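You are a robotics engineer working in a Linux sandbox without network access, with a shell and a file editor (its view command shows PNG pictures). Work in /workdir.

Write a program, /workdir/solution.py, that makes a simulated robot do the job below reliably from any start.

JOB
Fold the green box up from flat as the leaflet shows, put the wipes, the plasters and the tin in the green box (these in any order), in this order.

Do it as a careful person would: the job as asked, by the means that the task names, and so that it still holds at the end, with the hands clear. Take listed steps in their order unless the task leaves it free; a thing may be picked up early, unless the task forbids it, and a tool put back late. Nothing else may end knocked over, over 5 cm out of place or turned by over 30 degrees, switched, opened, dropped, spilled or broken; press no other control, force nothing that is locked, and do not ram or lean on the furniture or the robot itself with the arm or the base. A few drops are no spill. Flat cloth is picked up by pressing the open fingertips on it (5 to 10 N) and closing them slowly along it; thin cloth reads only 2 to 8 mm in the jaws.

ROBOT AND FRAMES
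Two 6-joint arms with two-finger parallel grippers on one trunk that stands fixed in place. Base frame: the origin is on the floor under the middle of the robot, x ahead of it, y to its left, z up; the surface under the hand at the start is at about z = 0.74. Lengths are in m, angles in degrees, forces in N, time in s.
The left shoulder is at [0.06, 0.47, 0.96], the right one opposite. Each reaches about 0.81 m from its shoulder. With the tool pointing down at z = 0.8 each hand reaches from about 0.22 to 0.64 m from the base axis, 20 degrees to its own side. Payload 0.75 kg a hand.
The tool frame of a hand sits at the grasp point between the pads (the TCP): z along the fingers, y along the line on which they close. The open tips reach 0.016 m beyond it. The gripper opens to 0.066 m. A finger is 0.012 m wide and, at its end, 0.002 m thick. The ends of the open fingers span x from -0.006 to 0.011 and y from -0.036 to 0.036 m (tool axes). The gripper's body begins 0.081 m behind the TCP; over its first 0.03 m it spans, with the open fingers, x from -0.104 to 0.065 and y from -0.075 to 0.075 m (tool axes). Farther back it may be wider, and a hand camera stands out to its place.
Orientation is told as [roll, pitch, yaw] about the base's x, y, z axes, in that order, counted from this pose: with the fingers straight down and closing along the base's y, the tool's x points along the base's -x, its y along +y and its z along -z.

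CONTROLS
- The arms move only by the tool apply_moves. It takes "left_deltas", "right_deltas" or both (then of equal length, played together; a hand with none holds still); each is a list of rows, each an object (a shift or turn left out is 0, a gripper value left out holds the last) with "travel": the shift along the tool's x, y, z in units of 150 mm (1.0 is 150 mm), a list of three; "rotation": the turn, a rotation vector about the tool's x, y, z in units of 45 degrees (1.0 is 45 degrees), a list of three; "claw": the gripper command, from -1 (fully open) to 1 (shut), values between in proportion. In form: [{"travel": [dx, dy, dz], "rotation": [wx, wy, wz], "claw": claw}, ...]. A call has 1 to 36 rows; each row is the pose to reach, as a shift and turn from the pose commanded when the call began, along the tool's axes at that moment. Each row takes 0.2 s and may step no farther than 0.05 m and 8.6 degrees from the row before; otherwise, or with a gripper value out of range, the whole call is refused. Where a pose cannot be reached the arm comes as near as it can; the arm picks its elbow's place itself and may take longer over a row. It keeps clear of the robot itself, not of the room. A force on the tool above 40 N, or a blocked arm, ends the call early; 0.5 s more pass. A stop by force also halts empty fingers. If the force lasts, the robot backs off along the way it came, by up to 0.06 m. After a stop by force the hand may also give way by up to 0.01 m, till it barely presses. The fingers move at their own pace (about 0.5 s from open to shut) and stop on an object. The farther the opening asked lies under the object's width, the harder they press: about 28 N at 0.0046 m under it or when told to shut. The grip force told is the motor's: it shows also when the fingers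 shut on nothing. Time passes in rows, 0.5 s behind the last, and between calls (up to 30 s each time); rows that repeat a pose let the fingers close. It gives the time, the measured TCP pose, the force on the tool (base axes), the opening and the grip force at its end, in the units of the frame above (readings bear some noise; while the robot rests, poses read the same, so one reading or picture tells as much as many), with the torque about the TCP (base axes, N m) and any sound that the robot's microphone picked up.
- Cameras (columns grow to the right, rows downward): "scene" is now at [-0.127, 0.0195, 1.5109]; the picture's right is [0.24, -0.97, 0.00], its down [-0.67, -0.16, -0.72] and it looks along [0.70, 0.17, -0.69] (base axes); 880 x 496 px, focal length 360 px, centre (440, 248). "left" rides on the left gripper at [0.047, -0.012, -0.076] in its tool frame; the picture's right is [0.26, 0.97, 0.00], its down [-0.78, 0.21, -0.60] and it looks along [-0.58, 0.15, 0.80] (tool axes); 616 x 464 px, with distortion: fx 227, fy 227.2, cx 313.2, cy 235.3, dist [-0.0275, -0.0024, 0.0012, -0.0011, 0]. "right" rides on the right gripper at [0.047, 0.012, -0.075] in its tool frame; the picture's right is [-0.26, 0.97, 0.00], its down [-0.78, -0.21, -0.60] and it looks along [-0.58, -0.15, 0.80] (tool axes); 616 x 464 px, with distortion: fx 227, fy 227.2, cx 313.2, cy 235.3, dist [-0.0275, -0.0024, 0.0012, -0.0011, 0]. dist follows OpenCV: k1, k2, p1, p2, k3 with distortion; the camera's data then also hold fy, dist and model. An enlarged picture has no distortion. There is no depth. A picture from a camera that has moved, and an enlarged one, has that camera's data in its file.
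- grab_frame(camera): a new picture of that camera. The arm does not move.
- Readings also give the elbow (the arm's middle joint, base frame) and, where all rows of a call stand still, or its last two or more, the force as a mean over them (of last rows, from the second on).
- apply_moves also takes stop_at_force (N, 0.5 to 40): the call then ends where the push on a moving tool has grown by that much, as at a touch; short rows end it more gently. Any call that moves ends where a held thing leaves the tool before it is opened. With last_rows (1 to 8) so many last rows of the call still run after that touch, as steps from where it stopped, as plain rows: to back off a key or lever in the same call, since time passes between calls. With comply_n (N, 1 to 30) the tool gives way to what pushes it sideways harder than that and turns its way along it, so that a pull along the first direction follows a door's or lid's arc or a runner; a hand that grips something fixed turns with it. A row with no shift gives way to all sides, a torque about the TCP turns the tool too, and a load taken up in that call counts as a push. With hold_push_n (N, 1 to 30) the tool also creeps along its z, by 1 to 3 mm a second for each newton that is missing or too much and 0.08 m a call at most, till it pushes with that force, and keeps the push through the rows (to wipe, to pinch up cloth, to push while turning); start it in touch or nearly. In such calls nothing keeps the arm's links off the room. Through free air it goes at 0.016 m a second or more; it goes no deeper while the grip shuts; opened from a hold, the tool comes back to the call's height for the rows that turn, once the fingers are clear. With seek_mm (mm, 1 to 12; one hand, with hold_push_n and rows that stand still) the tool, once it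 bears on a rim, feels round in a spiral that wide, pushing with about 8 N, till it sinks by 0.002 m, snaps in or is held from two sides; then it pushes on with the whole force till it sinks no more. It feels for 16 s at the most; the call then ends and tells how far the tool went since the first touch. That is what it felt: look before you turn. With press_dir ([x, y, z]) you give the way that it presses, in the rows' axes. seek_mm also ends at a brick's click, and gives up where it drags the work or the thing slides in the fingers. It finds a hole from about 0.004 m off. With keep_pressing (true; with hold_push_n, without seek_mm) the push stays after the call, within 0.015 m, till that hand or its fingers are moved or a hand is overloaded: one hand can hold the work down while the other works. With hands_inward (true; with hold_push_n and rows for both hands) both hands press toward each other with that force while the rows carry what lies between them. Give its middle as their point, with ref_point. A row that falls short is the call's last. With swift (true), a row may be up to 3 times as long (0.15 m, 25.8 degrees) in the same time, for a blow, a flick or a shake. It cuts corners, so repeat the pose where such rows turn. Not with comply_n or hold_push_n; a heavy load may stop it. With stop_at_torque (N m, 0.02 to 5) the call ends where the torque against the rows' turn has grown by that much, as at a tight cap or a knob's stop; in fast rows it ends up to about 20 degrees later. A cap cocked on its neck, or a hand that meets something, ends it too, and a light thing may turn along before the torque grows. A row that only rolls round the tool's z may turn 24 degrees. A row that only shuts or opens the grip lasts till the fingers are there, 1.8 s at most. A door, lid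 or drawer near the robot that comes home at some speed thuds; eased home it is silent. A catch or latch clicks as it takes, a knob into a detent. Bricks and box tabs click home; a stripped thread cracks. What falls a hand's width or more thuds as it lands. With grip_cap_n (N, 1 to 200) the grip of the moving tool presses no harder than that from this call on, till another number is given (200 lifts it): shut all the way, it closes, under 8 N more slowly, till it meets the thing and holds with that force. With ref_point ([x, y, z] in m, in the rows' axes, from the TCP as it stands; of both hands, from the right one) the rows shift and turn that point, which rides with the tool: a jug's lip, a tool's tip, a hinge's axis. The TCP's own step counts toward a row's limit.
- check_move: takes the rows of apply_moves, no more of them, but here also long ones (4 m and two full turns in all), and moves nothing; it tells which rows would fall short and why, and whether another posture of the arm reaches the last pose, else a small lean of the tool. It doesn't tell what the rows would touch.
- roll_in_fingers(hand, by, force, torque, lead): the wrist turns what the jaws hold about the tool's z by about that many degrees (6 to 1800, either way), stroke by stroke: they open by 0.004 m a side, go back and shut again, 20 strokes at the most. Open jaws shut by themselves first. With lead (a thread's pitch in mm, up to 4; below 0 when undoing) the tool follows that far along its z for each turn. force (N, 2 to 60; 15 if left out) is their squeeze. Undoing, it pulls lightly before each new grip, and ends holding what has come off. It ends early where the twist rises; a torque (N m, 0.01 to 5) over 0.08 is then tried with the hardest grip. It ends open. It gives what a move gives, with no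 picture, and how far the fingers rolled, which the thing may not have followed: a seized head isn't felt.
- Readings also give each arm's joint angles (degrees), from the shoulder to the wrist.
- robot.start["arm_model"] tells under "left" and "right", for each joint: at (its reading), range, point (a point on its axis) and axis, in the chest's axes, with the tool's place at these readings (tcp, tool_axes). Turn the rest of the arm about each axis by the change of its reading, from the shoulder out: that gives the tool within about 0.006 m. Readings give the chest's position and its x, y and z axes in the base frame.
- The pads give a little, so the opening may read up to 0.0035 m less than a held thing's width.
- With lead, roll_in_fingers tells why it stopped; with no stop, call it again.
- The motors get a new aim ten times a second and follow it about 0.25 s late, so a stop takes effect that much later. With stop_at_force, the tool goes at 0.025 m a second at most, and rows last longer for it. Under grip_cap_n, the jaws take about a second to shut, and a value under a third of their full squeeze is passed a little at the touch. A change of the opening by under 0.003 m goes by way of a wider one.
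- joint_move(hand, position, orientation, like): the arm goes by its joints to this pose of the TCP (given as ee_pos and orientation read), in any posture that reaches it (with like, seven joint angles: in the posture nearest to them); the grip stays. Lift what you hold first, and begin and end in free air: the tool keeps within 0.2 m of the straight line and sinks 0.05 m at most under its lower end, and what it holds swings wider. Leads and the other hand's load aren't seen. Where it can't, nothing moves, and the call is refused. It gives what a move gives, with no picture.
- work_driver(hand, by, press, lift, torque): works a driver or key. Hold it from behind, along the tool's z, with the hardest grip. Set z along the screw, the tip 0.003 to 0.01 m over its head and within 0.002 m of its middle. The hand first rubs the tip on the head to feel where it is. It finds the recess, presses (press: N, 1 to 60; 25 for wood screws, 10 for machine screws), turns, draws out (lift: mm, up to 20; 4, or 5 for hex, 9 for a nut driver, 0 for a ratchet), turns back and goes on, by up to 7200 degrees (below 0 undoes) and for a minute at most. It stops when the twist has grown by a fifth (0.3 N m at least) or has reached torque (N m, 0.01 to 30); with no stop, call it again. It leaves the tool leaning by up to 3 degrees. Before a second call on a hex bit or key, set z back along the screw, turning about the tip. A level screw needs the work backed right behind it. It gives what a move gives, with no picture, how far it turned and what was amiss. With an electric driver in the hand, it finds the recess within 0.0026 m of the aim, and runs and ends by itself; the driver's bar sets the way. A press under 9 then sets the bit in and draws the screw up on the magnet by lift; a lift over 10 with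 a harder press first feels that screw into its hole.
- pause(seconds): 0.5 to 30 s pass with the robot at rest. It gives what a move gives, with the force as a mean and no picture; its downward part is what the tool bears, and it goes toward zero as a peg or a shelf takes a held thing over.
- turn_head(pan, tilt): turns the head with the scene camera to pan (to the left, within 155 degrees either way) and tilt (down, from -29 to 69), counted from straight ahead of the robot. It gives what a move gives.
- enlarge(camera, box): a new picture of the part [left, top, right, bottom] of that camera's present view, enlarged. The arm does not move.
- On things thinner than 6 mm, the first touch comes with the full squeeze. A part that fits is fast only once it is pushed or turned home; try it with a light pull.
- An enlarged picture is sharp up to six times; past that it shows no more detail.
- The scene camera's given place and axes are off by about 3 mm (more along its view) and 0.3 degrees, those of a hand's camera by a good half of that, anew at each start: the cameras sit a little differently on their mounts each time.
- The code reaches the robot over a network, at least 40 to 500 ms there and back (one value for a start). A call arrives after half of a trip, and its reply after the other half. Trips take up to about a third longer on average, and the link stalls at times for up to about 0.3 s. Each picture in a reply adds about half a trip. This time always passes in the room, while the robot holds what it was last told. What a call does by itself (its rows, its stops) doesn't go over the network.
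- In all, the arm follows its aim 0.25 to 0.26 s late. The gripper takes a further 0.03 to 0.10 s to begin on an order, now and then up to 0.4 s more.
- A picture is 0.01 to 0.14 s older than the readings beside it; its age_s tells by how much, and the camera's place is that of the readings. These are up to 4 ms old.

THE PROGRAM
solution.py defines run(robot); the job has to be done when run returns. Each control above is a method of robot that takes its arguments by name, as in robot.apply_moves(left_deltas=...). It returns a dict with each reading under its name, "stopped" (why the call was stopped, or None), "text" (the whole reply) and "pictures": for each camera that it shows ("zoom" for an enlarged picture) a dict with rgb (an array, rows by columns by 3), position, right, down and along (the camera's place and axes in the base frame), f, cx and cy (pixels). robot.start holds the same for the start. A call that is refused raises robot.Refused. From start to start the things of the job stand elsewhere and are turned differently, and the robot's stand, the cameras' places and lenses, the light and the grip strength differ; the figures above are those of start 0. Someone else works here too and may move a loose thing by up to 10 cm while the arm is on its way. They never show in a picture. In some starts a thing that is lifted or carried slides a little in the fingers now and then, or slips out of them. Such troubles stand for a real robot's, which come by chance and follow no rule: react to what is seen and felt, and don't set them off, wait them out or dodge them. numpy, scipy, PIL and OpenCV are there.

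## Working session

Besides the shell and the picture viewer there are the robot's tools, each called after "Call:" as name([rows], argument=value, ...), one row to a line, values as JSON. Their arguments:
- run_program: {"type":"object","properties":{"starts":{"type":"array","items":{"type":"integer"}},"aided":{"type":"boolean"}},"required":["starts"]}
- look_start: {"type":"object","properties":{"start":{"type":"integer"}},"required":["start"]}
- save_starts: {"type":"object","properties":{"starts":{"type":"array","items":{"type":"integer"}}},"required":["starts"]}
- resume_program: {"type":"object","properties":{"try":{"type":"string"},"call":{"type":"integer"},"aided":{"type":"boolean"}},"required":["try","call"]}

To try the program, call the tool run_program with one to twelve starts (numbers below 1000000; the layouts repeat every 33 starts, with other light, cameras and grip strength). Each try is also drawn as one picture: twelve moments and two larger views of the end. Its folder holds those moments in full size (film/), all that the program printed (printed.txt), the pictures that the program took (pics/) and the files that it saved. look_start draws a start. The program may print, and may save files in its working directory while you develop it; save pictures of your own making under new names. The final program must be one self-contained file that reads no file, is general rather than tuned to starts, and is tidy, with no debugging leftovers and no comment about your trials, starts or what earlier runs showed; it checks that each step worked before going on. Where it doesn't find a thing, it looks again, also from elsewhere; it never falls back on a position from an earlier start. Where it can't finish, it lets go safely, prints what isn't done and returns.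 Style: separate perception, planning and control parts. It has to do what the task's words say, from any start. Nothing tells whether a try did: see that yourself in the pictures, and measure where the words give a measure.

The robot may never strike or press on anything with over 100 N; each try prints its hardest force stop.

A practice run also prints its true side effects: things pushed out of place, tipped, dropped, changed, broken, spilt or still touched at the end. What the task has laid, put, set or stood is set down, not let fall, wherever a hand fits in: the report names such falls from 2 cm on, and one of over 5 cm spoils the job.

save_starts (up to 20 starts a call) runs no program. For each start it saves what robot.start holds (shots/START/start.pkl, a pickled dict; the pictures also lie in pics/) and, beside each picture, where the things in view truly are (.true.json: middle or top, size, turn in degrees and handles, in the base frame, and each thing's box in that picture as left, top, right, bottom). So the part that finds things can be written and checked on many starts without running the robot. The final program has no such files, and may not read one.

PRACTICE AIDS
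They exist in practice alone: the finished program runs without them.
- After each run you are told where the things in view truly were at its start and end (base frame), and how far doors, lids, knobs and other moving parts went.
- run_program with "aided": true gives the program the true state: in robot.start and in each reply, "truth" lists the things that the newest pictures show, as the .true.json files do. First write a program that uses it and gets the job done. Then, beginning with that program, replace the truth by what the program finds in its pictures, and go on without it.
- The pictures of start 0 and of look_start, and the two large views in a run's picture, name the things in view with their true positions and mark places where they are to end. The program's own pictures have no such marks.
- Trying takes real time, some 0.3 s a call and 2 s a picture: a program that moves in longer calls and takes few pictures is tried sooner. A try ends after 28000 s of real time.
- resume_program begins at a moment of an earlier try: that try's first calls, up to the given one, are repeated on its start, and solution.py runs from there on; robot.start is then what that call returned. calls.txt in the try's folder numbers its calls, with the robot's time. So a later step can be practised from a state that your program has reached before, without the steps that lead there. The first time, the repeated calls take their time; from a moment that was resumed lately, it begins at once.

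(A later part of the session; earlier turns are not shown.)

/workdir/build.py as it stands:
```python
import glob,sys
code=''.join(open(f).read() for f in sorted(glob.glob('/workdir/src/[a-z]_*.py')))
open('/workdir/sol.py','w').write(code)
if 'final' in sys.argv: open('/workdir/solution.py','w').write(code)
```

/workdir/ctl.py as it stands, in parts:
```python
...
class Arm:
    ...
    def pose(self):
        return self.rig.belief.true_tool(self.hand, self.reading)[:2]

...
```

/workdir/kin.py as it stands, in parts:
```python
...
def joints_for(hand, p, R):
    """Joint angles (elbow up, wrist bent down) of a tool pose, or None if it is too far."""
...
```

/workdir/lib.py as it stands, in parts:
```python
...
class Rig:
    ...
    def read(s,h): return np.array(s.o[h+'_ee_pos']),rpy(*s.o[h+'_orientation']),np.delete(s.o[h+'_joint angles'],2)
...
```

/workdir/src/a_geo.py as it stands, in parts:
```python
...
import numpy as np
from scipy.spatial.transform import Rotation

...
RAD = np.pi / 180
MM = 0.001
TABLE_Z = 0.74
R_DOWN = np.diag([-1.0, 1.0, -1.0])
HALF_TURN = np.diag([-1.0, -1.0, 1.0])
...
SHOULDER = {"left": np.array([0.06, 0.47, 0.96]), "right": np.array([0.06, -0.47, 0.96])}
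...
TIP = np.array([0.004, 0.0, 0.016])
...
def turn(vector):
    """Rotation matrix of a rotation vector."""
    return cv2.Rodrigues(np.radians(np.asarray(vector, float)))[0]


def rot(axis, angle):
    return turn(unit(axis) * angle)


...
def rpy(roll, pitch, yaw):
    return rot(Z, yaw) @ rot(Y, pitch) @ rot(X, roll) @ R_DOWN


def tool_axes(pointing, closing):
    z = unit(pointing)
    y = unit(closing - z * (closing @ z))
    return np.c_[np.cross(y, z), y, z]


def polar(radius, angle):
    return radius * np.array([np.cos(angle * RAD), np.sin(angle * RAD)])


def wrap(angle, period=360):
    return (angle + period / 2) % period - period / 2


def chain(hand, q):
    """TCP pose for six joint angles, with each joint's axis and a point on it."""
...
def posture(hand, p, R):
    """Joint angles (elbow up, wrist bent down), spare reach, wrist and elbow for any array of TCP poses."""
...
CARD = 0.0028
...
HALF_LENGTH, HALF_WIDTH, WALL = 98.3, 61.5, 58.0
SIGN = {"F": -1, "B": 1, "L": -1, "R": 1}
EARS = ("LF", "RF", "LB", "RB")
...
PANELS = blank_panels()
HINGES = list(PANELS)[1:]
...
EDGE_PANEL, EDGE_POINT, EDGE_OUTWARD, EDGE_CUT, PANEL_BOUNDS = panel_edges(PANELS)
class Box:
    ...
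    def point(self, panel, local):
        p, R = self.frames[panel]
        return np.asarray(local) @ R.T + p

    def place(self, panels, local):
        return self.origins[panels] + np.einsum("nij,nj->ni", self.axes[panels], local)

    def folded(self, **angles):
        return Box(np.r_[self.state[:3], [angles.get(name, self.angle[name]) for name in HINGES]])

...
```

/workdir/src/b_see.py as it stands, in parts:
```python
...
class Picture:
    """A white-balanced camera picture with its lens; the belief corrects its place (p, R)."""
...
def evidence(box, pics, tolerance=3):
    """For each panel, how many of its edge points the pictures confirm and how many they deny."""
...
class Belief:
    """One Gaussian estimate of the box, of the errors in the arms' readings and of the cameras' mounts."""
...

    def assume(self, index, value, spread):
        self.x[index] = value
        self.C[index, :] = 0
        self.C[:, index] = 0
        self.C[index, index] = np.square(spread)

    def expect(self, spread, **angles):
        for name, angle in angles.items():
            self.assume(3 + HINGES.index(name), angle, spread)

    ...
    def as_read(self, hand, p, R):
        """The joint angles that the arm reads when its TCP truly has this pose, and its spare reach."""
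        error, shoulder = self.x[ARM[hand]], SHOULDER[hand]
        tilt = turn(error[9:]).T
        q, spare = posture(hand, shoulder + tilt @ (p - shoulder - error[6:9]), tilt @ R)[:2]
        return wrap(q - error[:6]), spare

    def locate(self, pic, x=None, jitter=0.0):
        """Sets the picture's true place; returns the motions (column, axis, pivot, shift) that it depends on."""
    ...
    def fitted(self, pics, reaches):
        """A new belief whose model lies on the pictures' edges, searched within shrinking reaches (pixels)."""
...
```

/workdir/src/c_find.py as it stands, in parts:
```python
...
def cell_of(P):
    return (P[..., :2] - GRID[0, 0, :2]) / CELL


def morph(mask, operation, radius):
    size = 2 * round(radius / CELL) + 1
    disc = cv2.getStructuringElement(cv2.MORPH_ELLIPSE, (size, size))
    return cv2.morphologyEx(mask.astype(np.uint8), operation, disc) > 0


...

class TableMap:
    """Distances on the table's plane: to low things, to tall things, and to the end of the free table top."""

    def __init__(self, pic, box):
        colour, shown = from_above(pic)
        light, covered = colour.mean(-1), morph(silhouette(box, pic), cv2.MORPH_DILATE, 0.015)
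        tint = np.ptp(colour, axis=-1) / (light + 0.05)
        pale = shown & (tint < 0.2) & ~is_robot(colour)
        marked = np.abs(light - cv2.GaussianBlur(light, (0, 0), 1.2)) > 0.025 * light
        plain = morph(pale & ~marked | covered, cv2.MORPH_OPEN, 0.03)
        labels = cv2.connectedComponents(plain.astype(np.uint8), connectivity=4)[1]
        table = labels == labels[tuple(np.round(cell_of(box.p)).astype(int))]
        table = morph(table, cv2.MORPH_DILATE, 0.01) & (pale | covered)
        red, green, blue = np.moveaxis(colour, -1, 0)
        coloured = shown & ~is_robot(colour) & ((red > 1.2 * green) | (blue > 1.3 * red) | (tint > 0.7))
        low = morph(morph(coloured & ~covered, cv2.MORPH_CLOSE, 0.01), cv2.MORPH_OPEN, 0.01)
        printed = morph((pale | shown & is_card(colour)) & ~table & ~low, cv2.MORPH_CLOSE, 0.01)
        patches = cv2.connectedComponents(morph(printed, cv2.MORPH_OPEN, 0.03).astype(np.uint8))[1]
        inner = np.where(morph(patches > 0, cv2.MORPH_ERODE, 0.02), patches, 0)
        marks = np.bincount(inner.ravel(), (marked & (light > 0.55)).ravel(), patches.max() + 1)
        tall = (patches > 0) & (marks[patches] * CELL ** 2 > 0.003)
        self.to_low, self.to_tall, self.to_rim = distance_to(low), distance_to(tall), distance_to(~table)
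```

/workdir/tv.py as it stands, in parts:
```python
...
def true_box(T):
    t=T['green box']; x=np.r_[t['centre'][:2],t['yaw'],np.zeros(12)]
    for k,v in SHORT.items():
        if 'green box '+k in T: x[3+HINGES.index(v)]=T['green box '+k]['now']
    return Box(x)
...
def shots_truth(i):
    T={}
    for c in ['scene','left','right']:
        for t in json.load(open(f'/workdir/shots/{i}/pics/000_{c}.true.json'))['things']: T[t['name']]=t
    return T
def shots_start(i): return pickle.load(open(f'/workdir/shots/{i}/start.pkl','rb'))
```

View /workdir/v/a.png

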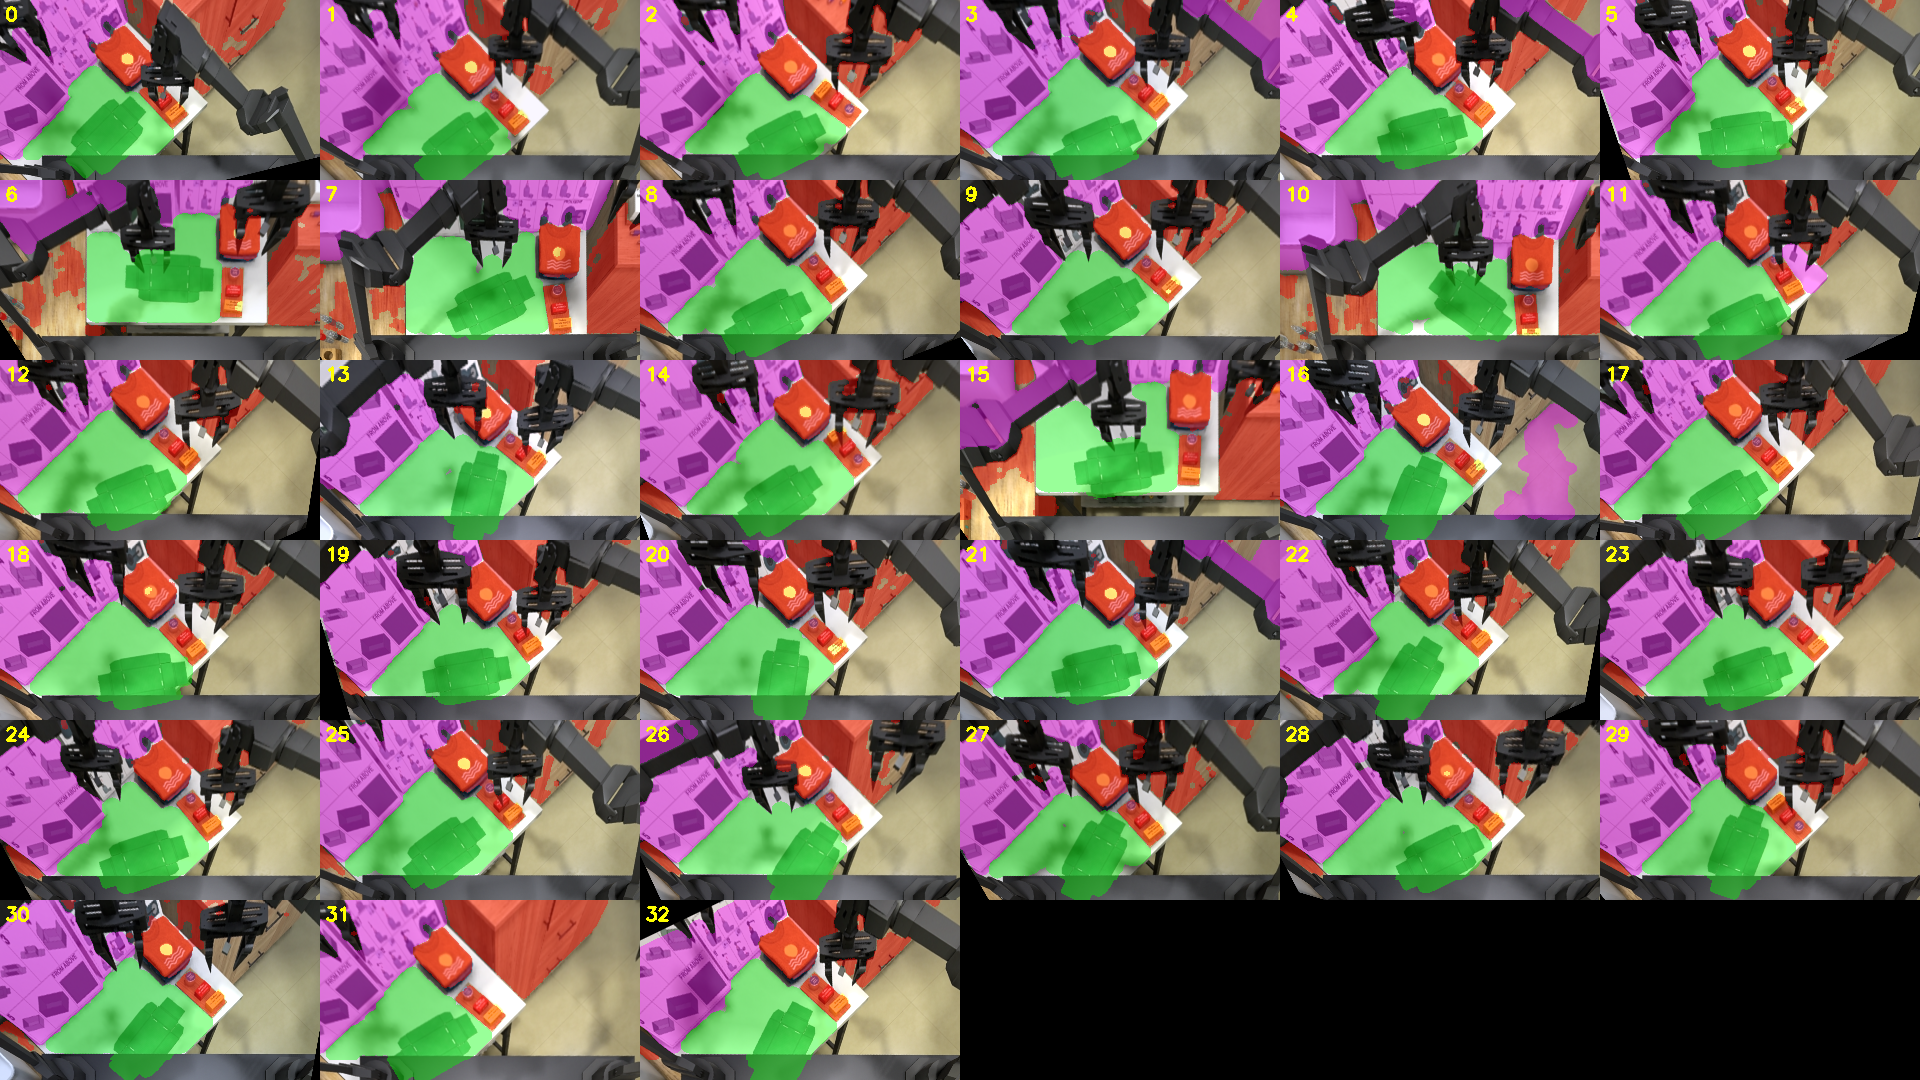

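```bash
cd /workdir; python3 - <<'E'
s=open('src/c_find.py').read()
s=s.replace('''        marked = np.abs(light - cv2.GaussianBlur(light, (0, 0), 1.2)) > 0.025 * light
        plain = morph(pale & ~marked | covered, cv2.MORPH_OPEN, 0.03)''','''        contrast = np.abs(light - cv2.GaussianBlur(light, (0, 0), 1.2)) / (light + 0.01)
        plain = morph(pale & (contrast < 0.025) | covered, cv2.MORPH_OPEN, 0.03)''')
s=s.replace("(marked & (light > 0.55)).ravel()","((contrast > 0.06) & (light > 0.55)).ravel()")
s=s.replace('''class TableMap:''','''def agreement(box, pics, tolerance=3):
    confirmed, denied = evidence(box, pics, tolerance)
    return confirmed.sum() - denied.sum()


def doubtful_parts(box, pics):
    """The walls, ears and end flaps that the pictures do not show where the model has them."""
    confirmed, denied = evidence(box, pics)
    wrong = [name for name, yes, no in zip(PANELS, confirmed, denied) if no > 3 + 0.4 * yes]
    return {name[0] if name[-1] in "oti" else name for name in wrong if name != "base"}


def refold(box, pics, part):
    """The box with the crease angles of one wall, ear or end flap that agree best with the pictures."""
    def best(shapes):
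        return max((box.folded(**shape) for shape in shapes), key=lambda shape: agreement(shape, pics, 6))

    if part not in "LR":
        return best({part: angle} for angle in range(-4, 112, 4))
    outer, strip, inner = (part + panel for panel in "oti")
    bends = {0, 180, round(box.angle[strip] + box.angle[inner])}
    box = best({outer: angle, strip: bend / 2, inner: bend / 2} for angle in range(-2, 95, 4) for bend in bends)
    return best({strip: bend / 2, inner: bend / 2} for bend in range(0, 185, 6))


def fit_box(prior, pics, changed=(), reaches=(16, 10, 6, 4, 3)):
    """Fits the belief to the pictures, and tries other angles for parts that have changed or do not fit."""
    best = prior.fitted(pics, reaches)
    score, parts = agreement(best.box, pics), set(changed) | doubtful_parts(best.box, pics)
    for _ in range(2):
        if not parts:
            break
        box, start = best.box, prior.copy()
        for part in sorted(parts, key=lambda name: (name not in "FB", name)):
            box = refold(box, pics, part)
        start.x[:3] = best.x[:3] if start.C[0, 0] > 0.003 ** 2 else start.x[:3]
        start.expect(5, **{name: box.angle[name] for name in HINGES if abs(box.angle[name] - best.box.angle[name]) > 0})
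        trial = start.fitted(pics, (10, 6, 4, 3))
        if agreement(trial.box, pics) <= score:
            break
        best, score, parts = trial, agreement(trial.box, pics), doubtful_parts(trial.box, pics)
    for pic in pics:
        best.locate(pic)
    return best


def is_seen(box, pics):
    confirmed, denied = evidence(box, pics).sum(1)
    return confirmed > 30 and denied < 0.3 * confirmed


class TableMap:''')
open('src/c_find.py','w').write(s)
s=open('src/b_see.py').read()
s=s.replace('''    def assume(self, index''','''    def copy(self):
        twin = Belief()
        twin.x, twin.C = self.x.copy(), self.C.copy()
        return twin

    def assume(self, index''')
s=s.replace('''        tilt = turn(error[9:]).T
        q, spare = posture(hand, shoulder + tilt @ (p - shoulder - error[6:9]), tilt @ R)[:2]
        return wrap(q - error[:6]), spare
''','''        tilt = turn(error[9:])
        q, *rest = posture(hand, shoulder + (p - shoulder - error[6:9]) @ tilt, tilt.T @ R)
        return wrap(q - error[:6]), *rest
''').replace('when its TCP truly has this pose, and its spare reach.','when its TCP truly has this pose; spare reach, wrist and elbow.')
open('src/b_see.py','w').write(s)
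E
cat > src/e_plan.py <<'E'


# ---------------------------------------------------------------------------------------------
# PLANNING
# ---------------------------------------------------------------------------------------------

INNER, BETWEEN = -1, 0
WALL_BEND, EAR_BEND, TIPPING = 155, 155, 100
PUSH_OVER = ((-6, 86, -10, 66), (-32, 76, -18, 66), (-38, 69, -26, 66), (-38, 68, -28, 46))
ROLL_IN = tuple((x, z, roll, (2.5 - x) / np.cos(roll * RAD)) for x, z, roll in (
    (-39, 60, -26), (-37, 49, -20), (-33, 40, -14), (-35, 28, -6), (-34, 18, 0), (-27, 14, 0), (-20, 15, 0),
    (-14, 17, 0), (-9, 19, 0)))


def above(pose, distance):
    p, R = pose[:2]
    return p - R[:, 2] * distance, R


class Section:
    """The upright plane across a crease of the base: x outward from the crease and z up, in millimetres."""

    def __init__(self, box, side):
        outward = SIGN[side] * (Y if side in "FB" else X)
        self.origin = box.point("base", outward * [HALF_LENGTH, HALF_WIDTH, 0] * MM)
        self.outward = box.R @ outward
        self.axis, self.upright = np.cross(self.outward, Z), tool_axes(-Z, self.outward)

    def measure(self, point):
        return (point - self.origin) @ self.outward / MM, (point[2] - self.origin[2]) / MM

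    def hold(self, finger, x, z, roll, width):
        """The waypoint with this fingertip at (x, z); a positive roll lifts the outer finger."""
        lean = rot(self.axis, roll)
        offset = self.outward * x + Z * z - finger * lean @ self.outward * width / 2
        return self.origin + offset * MM, lean @ self.upright, width * MM

    def path(self, finger, *keys):
        """Waypoints from key to key, each (x, z, roll, width)."""
        way = []
        for a, b in zip(np.array(keys), np.array(keys[1:])):
            x, z, roll, width = np.abs(b - a)
            count = int(max(1, width // 4, np.ceil(roll / 5), np.ceil(np.hypot(x, z) / 5)))
            way += [self.hold(finger, *key) for key in np.linspace(a, b, count + 1)[1:]]
        return way


def press_pose(box, x, lean):
    """Both open fingertips on the flat card, x along the box."""
    R = box.R @ rot(Y, lean) @ R_DOWN
    return box.point("base", [x * MM, 0, CARD / 2]), R


def bend_pose(box, wall, angle):
    return Section(box, wall).hold(BETWEEN, *polar(47, angle), min(angle - 90, 38), 0)[:2]


def ear_pose(box, ear, angle):
    box, sx, sy = box.folded(**{ear: angle}), SIGN[ear[0]], SIGN[ear[1]]
    R = box.frames[ear][1]
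    return box.point(ear, np.array([134 * sx, 96 * sy, 0]) * MM), tool_axes(-sy * R[:, 1], R[:, 2])


def wall_grasp(box, wall, x=0, height=32, pitch=0):
    """A hold on a long wall, with the hand's camera toward the side that the hand leans to."""
    R, sy = box.frames[wall][1], SIGN[wall]
    axes = tool_axes(R @ [np.sin(pitch * RAD), -sy * np.cos(pitch * RAD), 0], R[:, 2])
    axes = axes @ HALF_TURN if axes[:, 0] @ R[:, 0] * pitch > 0 else axes
    return box.point(wall, np.array([x, sy * (HALF_WIDTH + height), 0]) * MM), axes


def tipped(box, end, angle, points):
    """Points of the box when it is tipped onto one end, and the turn that takes them there."""
    crease, lean = Section(box, end).origin, rot(box.R[:, 1] * SIGN[end], angle)
    return crease + (points - crease) @ lean.T + Z * 2 * MM * min(1, angle / 20), lean


def tip_pose(box, end, wall, angle):
    p, R = wall_grasp(box, wall, 20 * SIGN[end], 22, 40 * SIGN[end])
    p, lean = tipped(box, end, angle, p)
    return p, lean @ R


def anchor_pose(box, end, lean, x, z, roll=0):
    """Both fingertips side by side over one end, with the hand leaning outward and its camera looking in."""
    section = Section(box, end)
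    R = rot(box.R[:, 0], roll) @ rot(section.axis, -lean) @ tool_axes(-Z, section.axis)
    return section.origin + (section.outward * x + Z * z) * MM, R


def behind_flap(box, end):
    """The key from which the back of the inner finger pushes a raised end flap over."""
    x, z = Section(box, end).measure(box.point(end + "i", X * SIGN[end] * 0.2012))
    return x + 28, z, -10, 66


def other(side):
    return {"L": "R", "R": "L", "F": "B", "B": "F"}[side]


class Way:
    """One way to do a step: the hand's key poses for a given box, the first of them in free air.

    support: points that have to lie on the table; swept: points of the box that swing through the air.
    """

    def __init__(self, hand, keys, flip=False, support=(), swept=(), **options):
        self.hand, self.options, self.support, self.swept = hand, options, np.array(support), np.array(swept)
        self.points = np.array([key[0] for key in keys])
        self.axes = np.array([key[1] for key in keys]) @ (HALF_TURN if flip else np.eye(3))

    def start(self, box):
        return box.R @ self.points[0] + box.p * [1, 1, 0], box.R @ self.axes[0]


def either_way(hand, keys, **options):
    return [Way(hand, keys, flip, **options) for flip in (False, True)]


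def lift_ways(box, wall):
    section = Section(box, wall)
    keys = [section.hold(INNER, -3, z, roll, 66) for z, roll in ((70, 0), (0, -2.5), (0, 20), (0, 45))]
    return [either_way("left", keys, support=[section.origin + section.outward * 0.06])]


def bend_ways(box, wall):
    keys = [bend_pose(box, wall, angle) for angle in (box.angle[wall], 90, 128, WALL_BEND)]
    return [either_way("left", [above(keys[0], 0.06)] + keys)]


def ear_ways(box, ear):
    keys = [ear_pose(box, ear, angle) for angle in np.linspace(box.angle[ear], EAR_BEND, 5)]
    return [either_way("left", [above(keys[0], 0.07)] + keys)]


def tip_ways(box, end):
    far = other(end)
    outline = np.concatenate([box.point(name, PANELS[name]["corners"]) for name in (far + "i", far + "F", far + "B")])
    swept = np.concatenate([tipped(box, end, angle, outline)[0] for angle in range(20, TIPPING + 1, 20)])
    support = [box.point("base", X * SIGN[end] * 0.15)]
    ways = []
    for wall in "FB":
        keys = [tip_pose(box, end, wall, angle) for angle in np.linspace(0, TIPPING, 5)]
        ways.append(Way("left", [above(keys[0], 0.08)] + keys, support=support, swept=swept, wall=wall))
    return [ways]


def tuck_ways(box, end):
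    section, (x, z, roll, width) = Section(box, end), behind_flap(box, end)
    keys = [(x, max(z + 45, 110), roll, width), (x, z, roll, width), *PUSH_OVER[::2], *ROLL_IN[2::3]]
    anchors = [Way("right", [anchor_pose(box, other(end), lean, x, z) for x, z in ((15, 105), (0, 38))], lean=lean)
               for lean in (15, 22, 30)]
    return [either_way("left", [section.hold(INNER, *key) for key in keys]), anchors]


def carry_ways(box):
    """Ways to move the box: by a wall that stands, else by pressing on the card, which cannot turn it."""
    walls = [wall for wall in "FB" if box.angle[wall] > 65]
    grasps = [(wall_grasp(box, wall, height=36), dict(wall=wall)) for wall in walls]
    presses = [(press_pose(box, x, lean), dict(x=x, lean=lean)) for x in (0, -65, 65, -190, 190) for lean in (0,)]
    return [way for pose, options in grasps or presses for way in either_way("left", [above(pose, 0.07), pose], **options)]


class Step:
    """One fold: its kind, the part that it works on, and the crease angles that it should leave."""

    def __init__(self, kind, part, result):
        self.kind, self.part, self.result = kind, part, result

    def ways(self, box):
        """For each hand that takes part, its possible ways, with the box at the origin."""
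        build = {"pinch": lift_ways, "raise": lift_ways, "bend": bend_ways, "ear": ear_ways, "tip": tip_ways,
                 "tuck": tuck_ways}[self.kind]
        return build(box.moved([0, 0, 0]), self.part)


def is_locked(box, end):
    return box.angle[end + "o"] > 80 and box.angle[end + "t"] + box.angle[end + "i"] > 165


def folds_to_do(box):
    """The folds still missing, in the leaflet's order; those within one group may come in any order."""
    angle, groups = box.angle, []
    begun = any(angle[ear] > 40 for ear in EARS)
    for wall in sorted("FB", key=lambda name: -angle[name]):
        stages = (("pinch", 28, min(angle[wall] + 17, 33)), ("raise", 48, 57), ("bend", 60 if begun else 73, 81))
        groups += [[Step(kind, wall, {wall: result})] for kind, done, result in stages if angle[wall] < done]
    ends = [end for end in "LR" if not is_locked(box, end)]
    groups.append([Step("ear", ear, {ear: 76}) for ear in EARS if ear[0] in ends and angle[ear] < 62])
    groups.append([Step("tip", end, {end + "o": 42}) for end in ends if angle[end + "o"] < 27])
    away = box.R[:, 0] @ (box.p - SHOULDER["right"])
    for end in sorted(ends, key=lambda name: -SIGN[name] * away):
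        result = {end + part: 90 for part in ("o", "t", "i", "F", "B")}
        groups.append([Step("tuck", end, dict(result, F=88, B=88))])
    return [group for group in groups if group]


HAND_PARTS = np.array([(-93, 0, -131, 42), (57, -12, -99, 22), (0, 40, -86, 55), (0, -40, -86, 55), (0, 0, -169, 61),
                       (0, 36, -16, 30), (0, -36, -16, 30)]) * MM
LINK_RADIUS = 0.04
JOINT_LOW, JOINT_HIGH = np.array([[-175, -104, 2, -175, 6, -175], [175, 70, 178, 175, 126, 175]])
JOINT_WORTH = np.array([3, 3, 3, 3, 2, 5]) * MM
DECK_FRONT, LOW_TOP, TALL_TOP = 0.157, 0.785, 1.02
ENOUGH, WANTED = 0.010, 0.022


def gap(across, up):
    """Distance from a block, given the distances beyond its side and beyond its top."""
    return np.hypot(np.maximum(across, 0), np.maximum(up, 0)) + np.minimum(np.maximum(across, up), 0)


def read_map(field, P):
    cells = np.clip(np.round(cell_of(P)).astype(int), 0, np.array(field.shape) - 1)
    return field[cells[..., 0], cells[..., 1]]


def at_spots(spots, points):
    """Points given for a box at the origin, for the box at each spot (x, y, yaw); also the spots' turns."""
    turns = Rotation.from_rotvec(spots[:, 2:] * Z, degrees=True).as_matrix()
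    return points @ turns.transpose(0, 2, 1) + spots[:, None] * [1, 1, 0], turns


class Planner:
    """Rates poses and places for the box by their margin: the least room to any limit, in metres."""

    def __init__(self, rig, table):
        self.rig, self.table = rig, table

    def clearance(self, P):
        x, y, z = np.moveaxis(P, -1, 0)
        deck = gap(x - DECK_FRONT, np.abs(z - 0.796) - 0.026)
        posts = gap(np.hypot(x - 0.06, np.abs(y) - 0.47) - 0.087, np.abs(z - 0.853) - 0.033)
        low, tall = gap(read_map(self.table.to_low, P), z - LOW_TOP), gap(read_map(self.table.to_tall, P), z - TALL_TOP)
        return np.minimum(np.minimum(deck, posts), np.minimum(low, tall))

    def pose_margin(self, hand, p, R, fingers=True):
        """Margin of a run of poses (the last array axis but the poses' own), and points on the arm's links."""
        q, spare, wrist, elbow = self.rig.belief.as_read(hand, p - R @ TIP, R)
        joints = (np.minimum(q - JOINT_LOW, JOINT_HIGH - q) * JOINT_WORTH).min(-1)
        parts = HAND_PARTS if fingers else HAND_PARTS[:-2]
        room = self.clearance(p[..., None, :] + parts[:, :3] @ np.swapaxes(R, -1, -2)) - parts[:, 3]
        links = elbow[..., None, :] + (wrist - elbow)[..., None, :] * np.linspace(0, 1, 5)[:, None]
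        margin = np.minimum.reduce([spare, joints, room.min(-1) + 0.01, self.clearance(links).min(-1) - LINK_RADIUS])
        smooth = (np.abs(np.diff(q, axis=-2)) < 100).all((-1, -2))
        return np.where(smooth, margin.min(-1), -1), links

    def way_margin(self, way, spots):
        p, turns = at_spots(spots, way.points)
        margin, links = self.pose_margin(way.hand, p, turns[:, None] @ way.axes)
        if len(way.support):
            margin = np.minimum(margin, read_map(self.table.to_rim, at_spots(spots, way.support)[0]).min(1))
        if len(way.swept):
            near = np.flatnonzero(margin > -0.02)
            swept = at_spots(spots[near], way.swept)[0].reshape(len(near), 5, len(way.swept) // 5, 1, 3)
            apart = np.linalg.norm(swept - links[near, 1:, None], axis=-1).min((1, 2, 3), initial=1) - LINK_RADIUS
            margin[near] = np.minimum.reduce([margin[near], apart, self.clearance(swept).min((1, 2, 3), initial=1)])
        return margin

    def step_margin(self, step, box, spots):
        return np.min([np.max([self.way_margin(way, spots) for way in ways], 0) for ways in step.ways(box)], 0)

    def best_ways(self, step, box):
        """The best way for each hand with the box where it is, and their least margin."""
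        def rating(way):
            return min(self.way_margin(way, box.state[None, :3])[0], 0.04)

        ways = [max(ways, key=rating) for ways in step.ways(box)]
        return ways, min(map(rating, ways))

    def room(self, box, spots):
        """Margin of the box itself at each spot."""
        box = box.moved([0, 0, 0])
        outline = at_spots(spots, box.place(EDGE_PANEL, EDGE_POINT)[::5])[0]
        base = at_spots(spots, box.point("base", PANELS["base"]["corners"] * 0.8))[0]
        free = np.minimum(self.clearance(outline), outline[..., 0] - 0.07).min(1)
        return np.minimum(free, read_map(self.table.to_rim, base).min(1) + 0.015)

    def routes(self, box):
        """A grid of spots around the box with, for each way to carry it, the cost and the trail to each spot."""
        axes = [np.arange(value - np.ceil(max(value - low, 0) / step) * step, max(high, value + step / 2), step)
                for value, low, high, step in ((box.p[0], 0.25, 0.52, 0.015), (box.p[1], -0.1, 0.52, 0.015))]
        spots = np.stack(np.meshgrid(*axes, box.yaw + np.arange(0, 360, 15), indexing="ij"), -1)
        index, spots = np.arange(spots[..., 0].size).reshape(spots.shape[:3]), spots.reshape(-1, 3)
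        here, room = np.abs(spots - box.state[:3]).sum(1).argmin(), self.room(box, spots)
        padded = np.pad(index, ((1, 1), (1, 1), (0, 0)), constant_values=-1)
        hops = np.array(np.meshgrid(*[(-1, 0, 1)] * 3)).reshape(3, -1).T
        there = np.array([np.roll(padded, hop, (0, 1, 2))[1:-1, 1:-1].ravel() for hop in hops])
        length = np.linalg.norm(hops, axis=1)[:, None] * 0.015 * (1 + 1000 * np.maximum(0, 0.015 - room))
        usable = np.flatnonzero(room > min(room[here], 0) - 0.015)
        routes = []
        for way in carry_ways(box.moved([0, 0, 0])):
            turning, held = "wall" in way.options, np.zeros(len(spots), bool)
            tried = usable if turning else usable[spots[usable, 2] == box.yaw]
            margin = self.way_margin(way, spots[tried])
            held[tried] = margin > np.clip(margin[tried == here][0] - 0.001, -0.005, ENOUGH)
            linked = (there >= 0) & held & held[there] & (length > 0)
            graph = csr_matrix((length[linked], (there[linked], np.nonzero(linked)[1])), (len(spots),) * 2)
            cost, trail = dijkstra(graph, indices=here, return_predecessors=True)
            routes.append((cost + abs(way.options.get("x", 0)) * MM / 2 if held[here] else cost + np.inf, trail, way))
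        return spots, routes

    def relocation(self, box, steps):
        """Where to take the box so that as many of the steps as possible fit: way, spots to pass, margin."""
        spots, routes = self.routes(box)
        costs = np.array([cost for cost, _, _ in routes])
        chosen, shape, least = np.flatnonzero(np.isfinite(costs.min(0))), box, None
        if not len(chosen):
            return None, [], -1
        for step in steps:
            after = shape.folded(**step.result)
            margin = np.minimum(self.step_margin(step, shape, spots[chosen]),
                                np.minimum(self.room(shape, spots[chosen]), self.room(after, spots[chosen])) + 0.005)
            if least is None:
                fits, least = margin >= min(WANTED, margin.max() - 0.002), margin
            elif not (fits := margin >= WANTED).any():
                break
            chosen, least, shape = chosen[fits], np.minimum(least, margin)[fits], after
        best = (np.minimum(least, 0.04) * 20 - costs.min(0)[chosen]).argmax()
        _, trail, way = routes[costs[:, chosen[best]].argmin()]
        path = [chosen[best]]
        while trail[path[0]] >= 0:
            path.insert(0, trail[path[0]])
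        path = np.c_[spots[path, :2], np.unwrap(spots[path, 2], period=360)]
        path[1:-1] = (path[:-2] + path[1:-1] + path[2:]) / 3
        return way, path, least[best]

    def view_pose(self, hand, point, roll=0, spin=0):
        """A pose from which the hand's camera looks at the point, or None."""
        heading = np.degrees(np.arctan2(*(point - SHOULDER[hand])[1::-1]))
        for lean in (-5, 5, -15, 15, 25, 35):
            R = rot(Z, heading) @ rot(X, roll) @ rot(Y, -lean) @ rot(Z, spin) @ R_DOWN
            eye, ray = R @ [0.043, 0, -0.092], R @ [-0.5, 0, 0.87]
            p = point - eye + ray * (TABLE_Z + 0.135 + eye[2] - point[2]) / ray[2]
            if self.pose_margin(hand, p[None], R[None])[0] > WANTED:
                return p, R
        return None
E
sed -i 's/^from scipy.spatial.transform import Rotation/from scipy.sparse import csr_matrix\nfrom scipy.sparse.csgraph import dijkstra\nfrom scipy.spatial.transform import Rotation/' src/a_geo.py
cat > t2.py <<'E'
from tv import *
import sys,kin
class G: pass
for i in map(int,sys.argv[1:]):
    d=shots_start(i)['pictures']['scene']; pic=Picture(d,'scene'); box=true_box(shots_truth(i)); g=G(); g.belief=Belief()
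    P=Planner(g,TableMap(pic,box)); out=[]; t=time.time(); moved=False
    for k in range(40):
        groups=folds_to_do(box)
        if not groups: break
        rated=[(P.best_ways(s,box)[1],s) for s in groups[0]]; m,s=max(rated,key=lambda a:a[0])
        if m<ENOUGH and not moved:
            way,path,mm=P.relocation(box,[s for gr in groups for s in gr]); moved=True
            if way is None: out.append('NOROUTE'); continue
            box=box.moved(path[-1]); out.append('>%s(%.2f,%.2f,%.0f n%d m%.0f)'%(list(way.options.values())[0],*path[-1],len(path),mm*1000)); continue
        moved=False
        if s.kind!='pinch' or m<ENOUGH: out.append('%s%s%s'%(s.kind[:2],s.part,'!%.0f'%(m*1000) if m<ENOUGH else ''))
        box=box.folded(**s.result)
    print(i,'%.0fs'%(time.time()-t),' '.join(out))
E
python3 build.py; python3 - <<'E'
from tv import *
import kin
for h in SHOULDER:
    R=rpy(20,-30,40); p=SHOULDER[h]+[0.35,0.1,-0.15]; q=posture(h,p,R)[0]; print(q,kin.joints_for(h,p,R),chain(h,q)[0]-p)
E
python3 t2.py 0 4 6 9 10 13 17 20 31
```

```text
[  2.28  19.47 127.01 -58.3   41.98  95.4 ] [  2.28  19.47 127.01 -58.3   41.98  95.4 ] [0. 0. 0.]
[ -2.28  19.47 127.01  58.3   41.98 -95.4 ] [ -2.28  19.47 127.01  58.3   41.98 -95.4 ] [0. 0. 0.]
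0 5s raF >0(0.36,0.39,-45 n4 m30) beF raB >F(0.36,0.41,150 n14 m34) beB eaRF eaLB eaLF >F(0.33,0.34,60 n7 m28) eaRB tiL >F(0.29,0.27,90 n6 m6) tiR!6 tuR >F(0.38,0.21,225 n10 m40) tuL
4 5s >0(0.41,0.29,-75 n8 m32) raF beF raB >F(0.35,0.23,-90 n5 m24) beB eaLB eaRB eaRF eaLF tiL >F(0.36,0.23,-105 n2 m6) tiR!6 >B(0.32,0.18,-90 n4 m45) tuL >F(0.32,0.16,75 n12 m47) tuR
6 5s >-65(0.44,0.20,-92 n11 m30) raF beF raB >F(0.50,0.26,-32 n5 m39) beB eaLF eaLB >F(0.44,0.23,73 n8 m30) eaRF eaRB tiL >F(0.42,0.17,73 n5 m6) tiR!6 tuR >F(0.41,0.17,223 n11 m44) tuL
9 6s raF >0(0.38,0.21,-60 n3 m23) beF raB beB eaRF eaLB eaRB eaLF >F(0.38,0.19,-90 n3 m44) tiL >F(0.38,0.19,-105 n2 m6) tiR!6 >F(0.34,0.15,-90 n4 m50) tuL >F(0.35,0.10,45 n10 m40) tuR
10 6s >-65(0.42,0.20,-125 n18 m40) raF >0(0.35,0.08,-125 n9 m1) beF!1 >F(0.39,0.25,-185 n12 m29) raB beB eaLF eaRB eaRF eaLB >F(0.41,0.20,-140 n4 m40) tiL >F(0.41,0.19,-140 n2 m6) tiR!6 tuL >F(0.42,0.19,-290 n11 m48) tuR
13 6s raF >0(0.38,0.19,-13 n7 m22) beF raB beB eaLB eaRB eaLF >F(0.39,0.21,-88 n6 m42) eaRF tiL >F(0.39,0.21,-103 n2 m6) tiR!6 >F(0.35,0.16,-88 n4 m49) tuL >F(0.35,0.09,47 n10 m45) tuR
17 5s >0(0.39,0.38,-59 n9 m37) raF beF raB >F(0.38,0.32,1 n5 m33) beB eaLF eaRB eaLB eaRF >F(0.38,0.32,46 n4 m48) tiL >F(0.35,0.26,61 n5 m6) tiR!6 tuR >F(0.36,0.21,226 n12 m41) tuL
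20 4s raF beF raB beB eaRF eaRB >F(0.40,0.30,82 n11 m42) eaLF eaLB tiL >F(0.34,0.24,82 n5 m6) tiR!6 tuR >F(0.36,0.15,217 n10 m43) tuL
31 4s >0(0.38,0.42,-59 n10 m23) raF beF raB >F(0.35,0.42,-224 n12 m31) beB eaLF eaRF eaLB >F(0.35,0.38,-299 n6 m33) eaRB tiL >F(0.35,0.26,-299 n9 m6) tiR!6 tuR >F(0.32,0.24,-464 n12 m41) tuL
```

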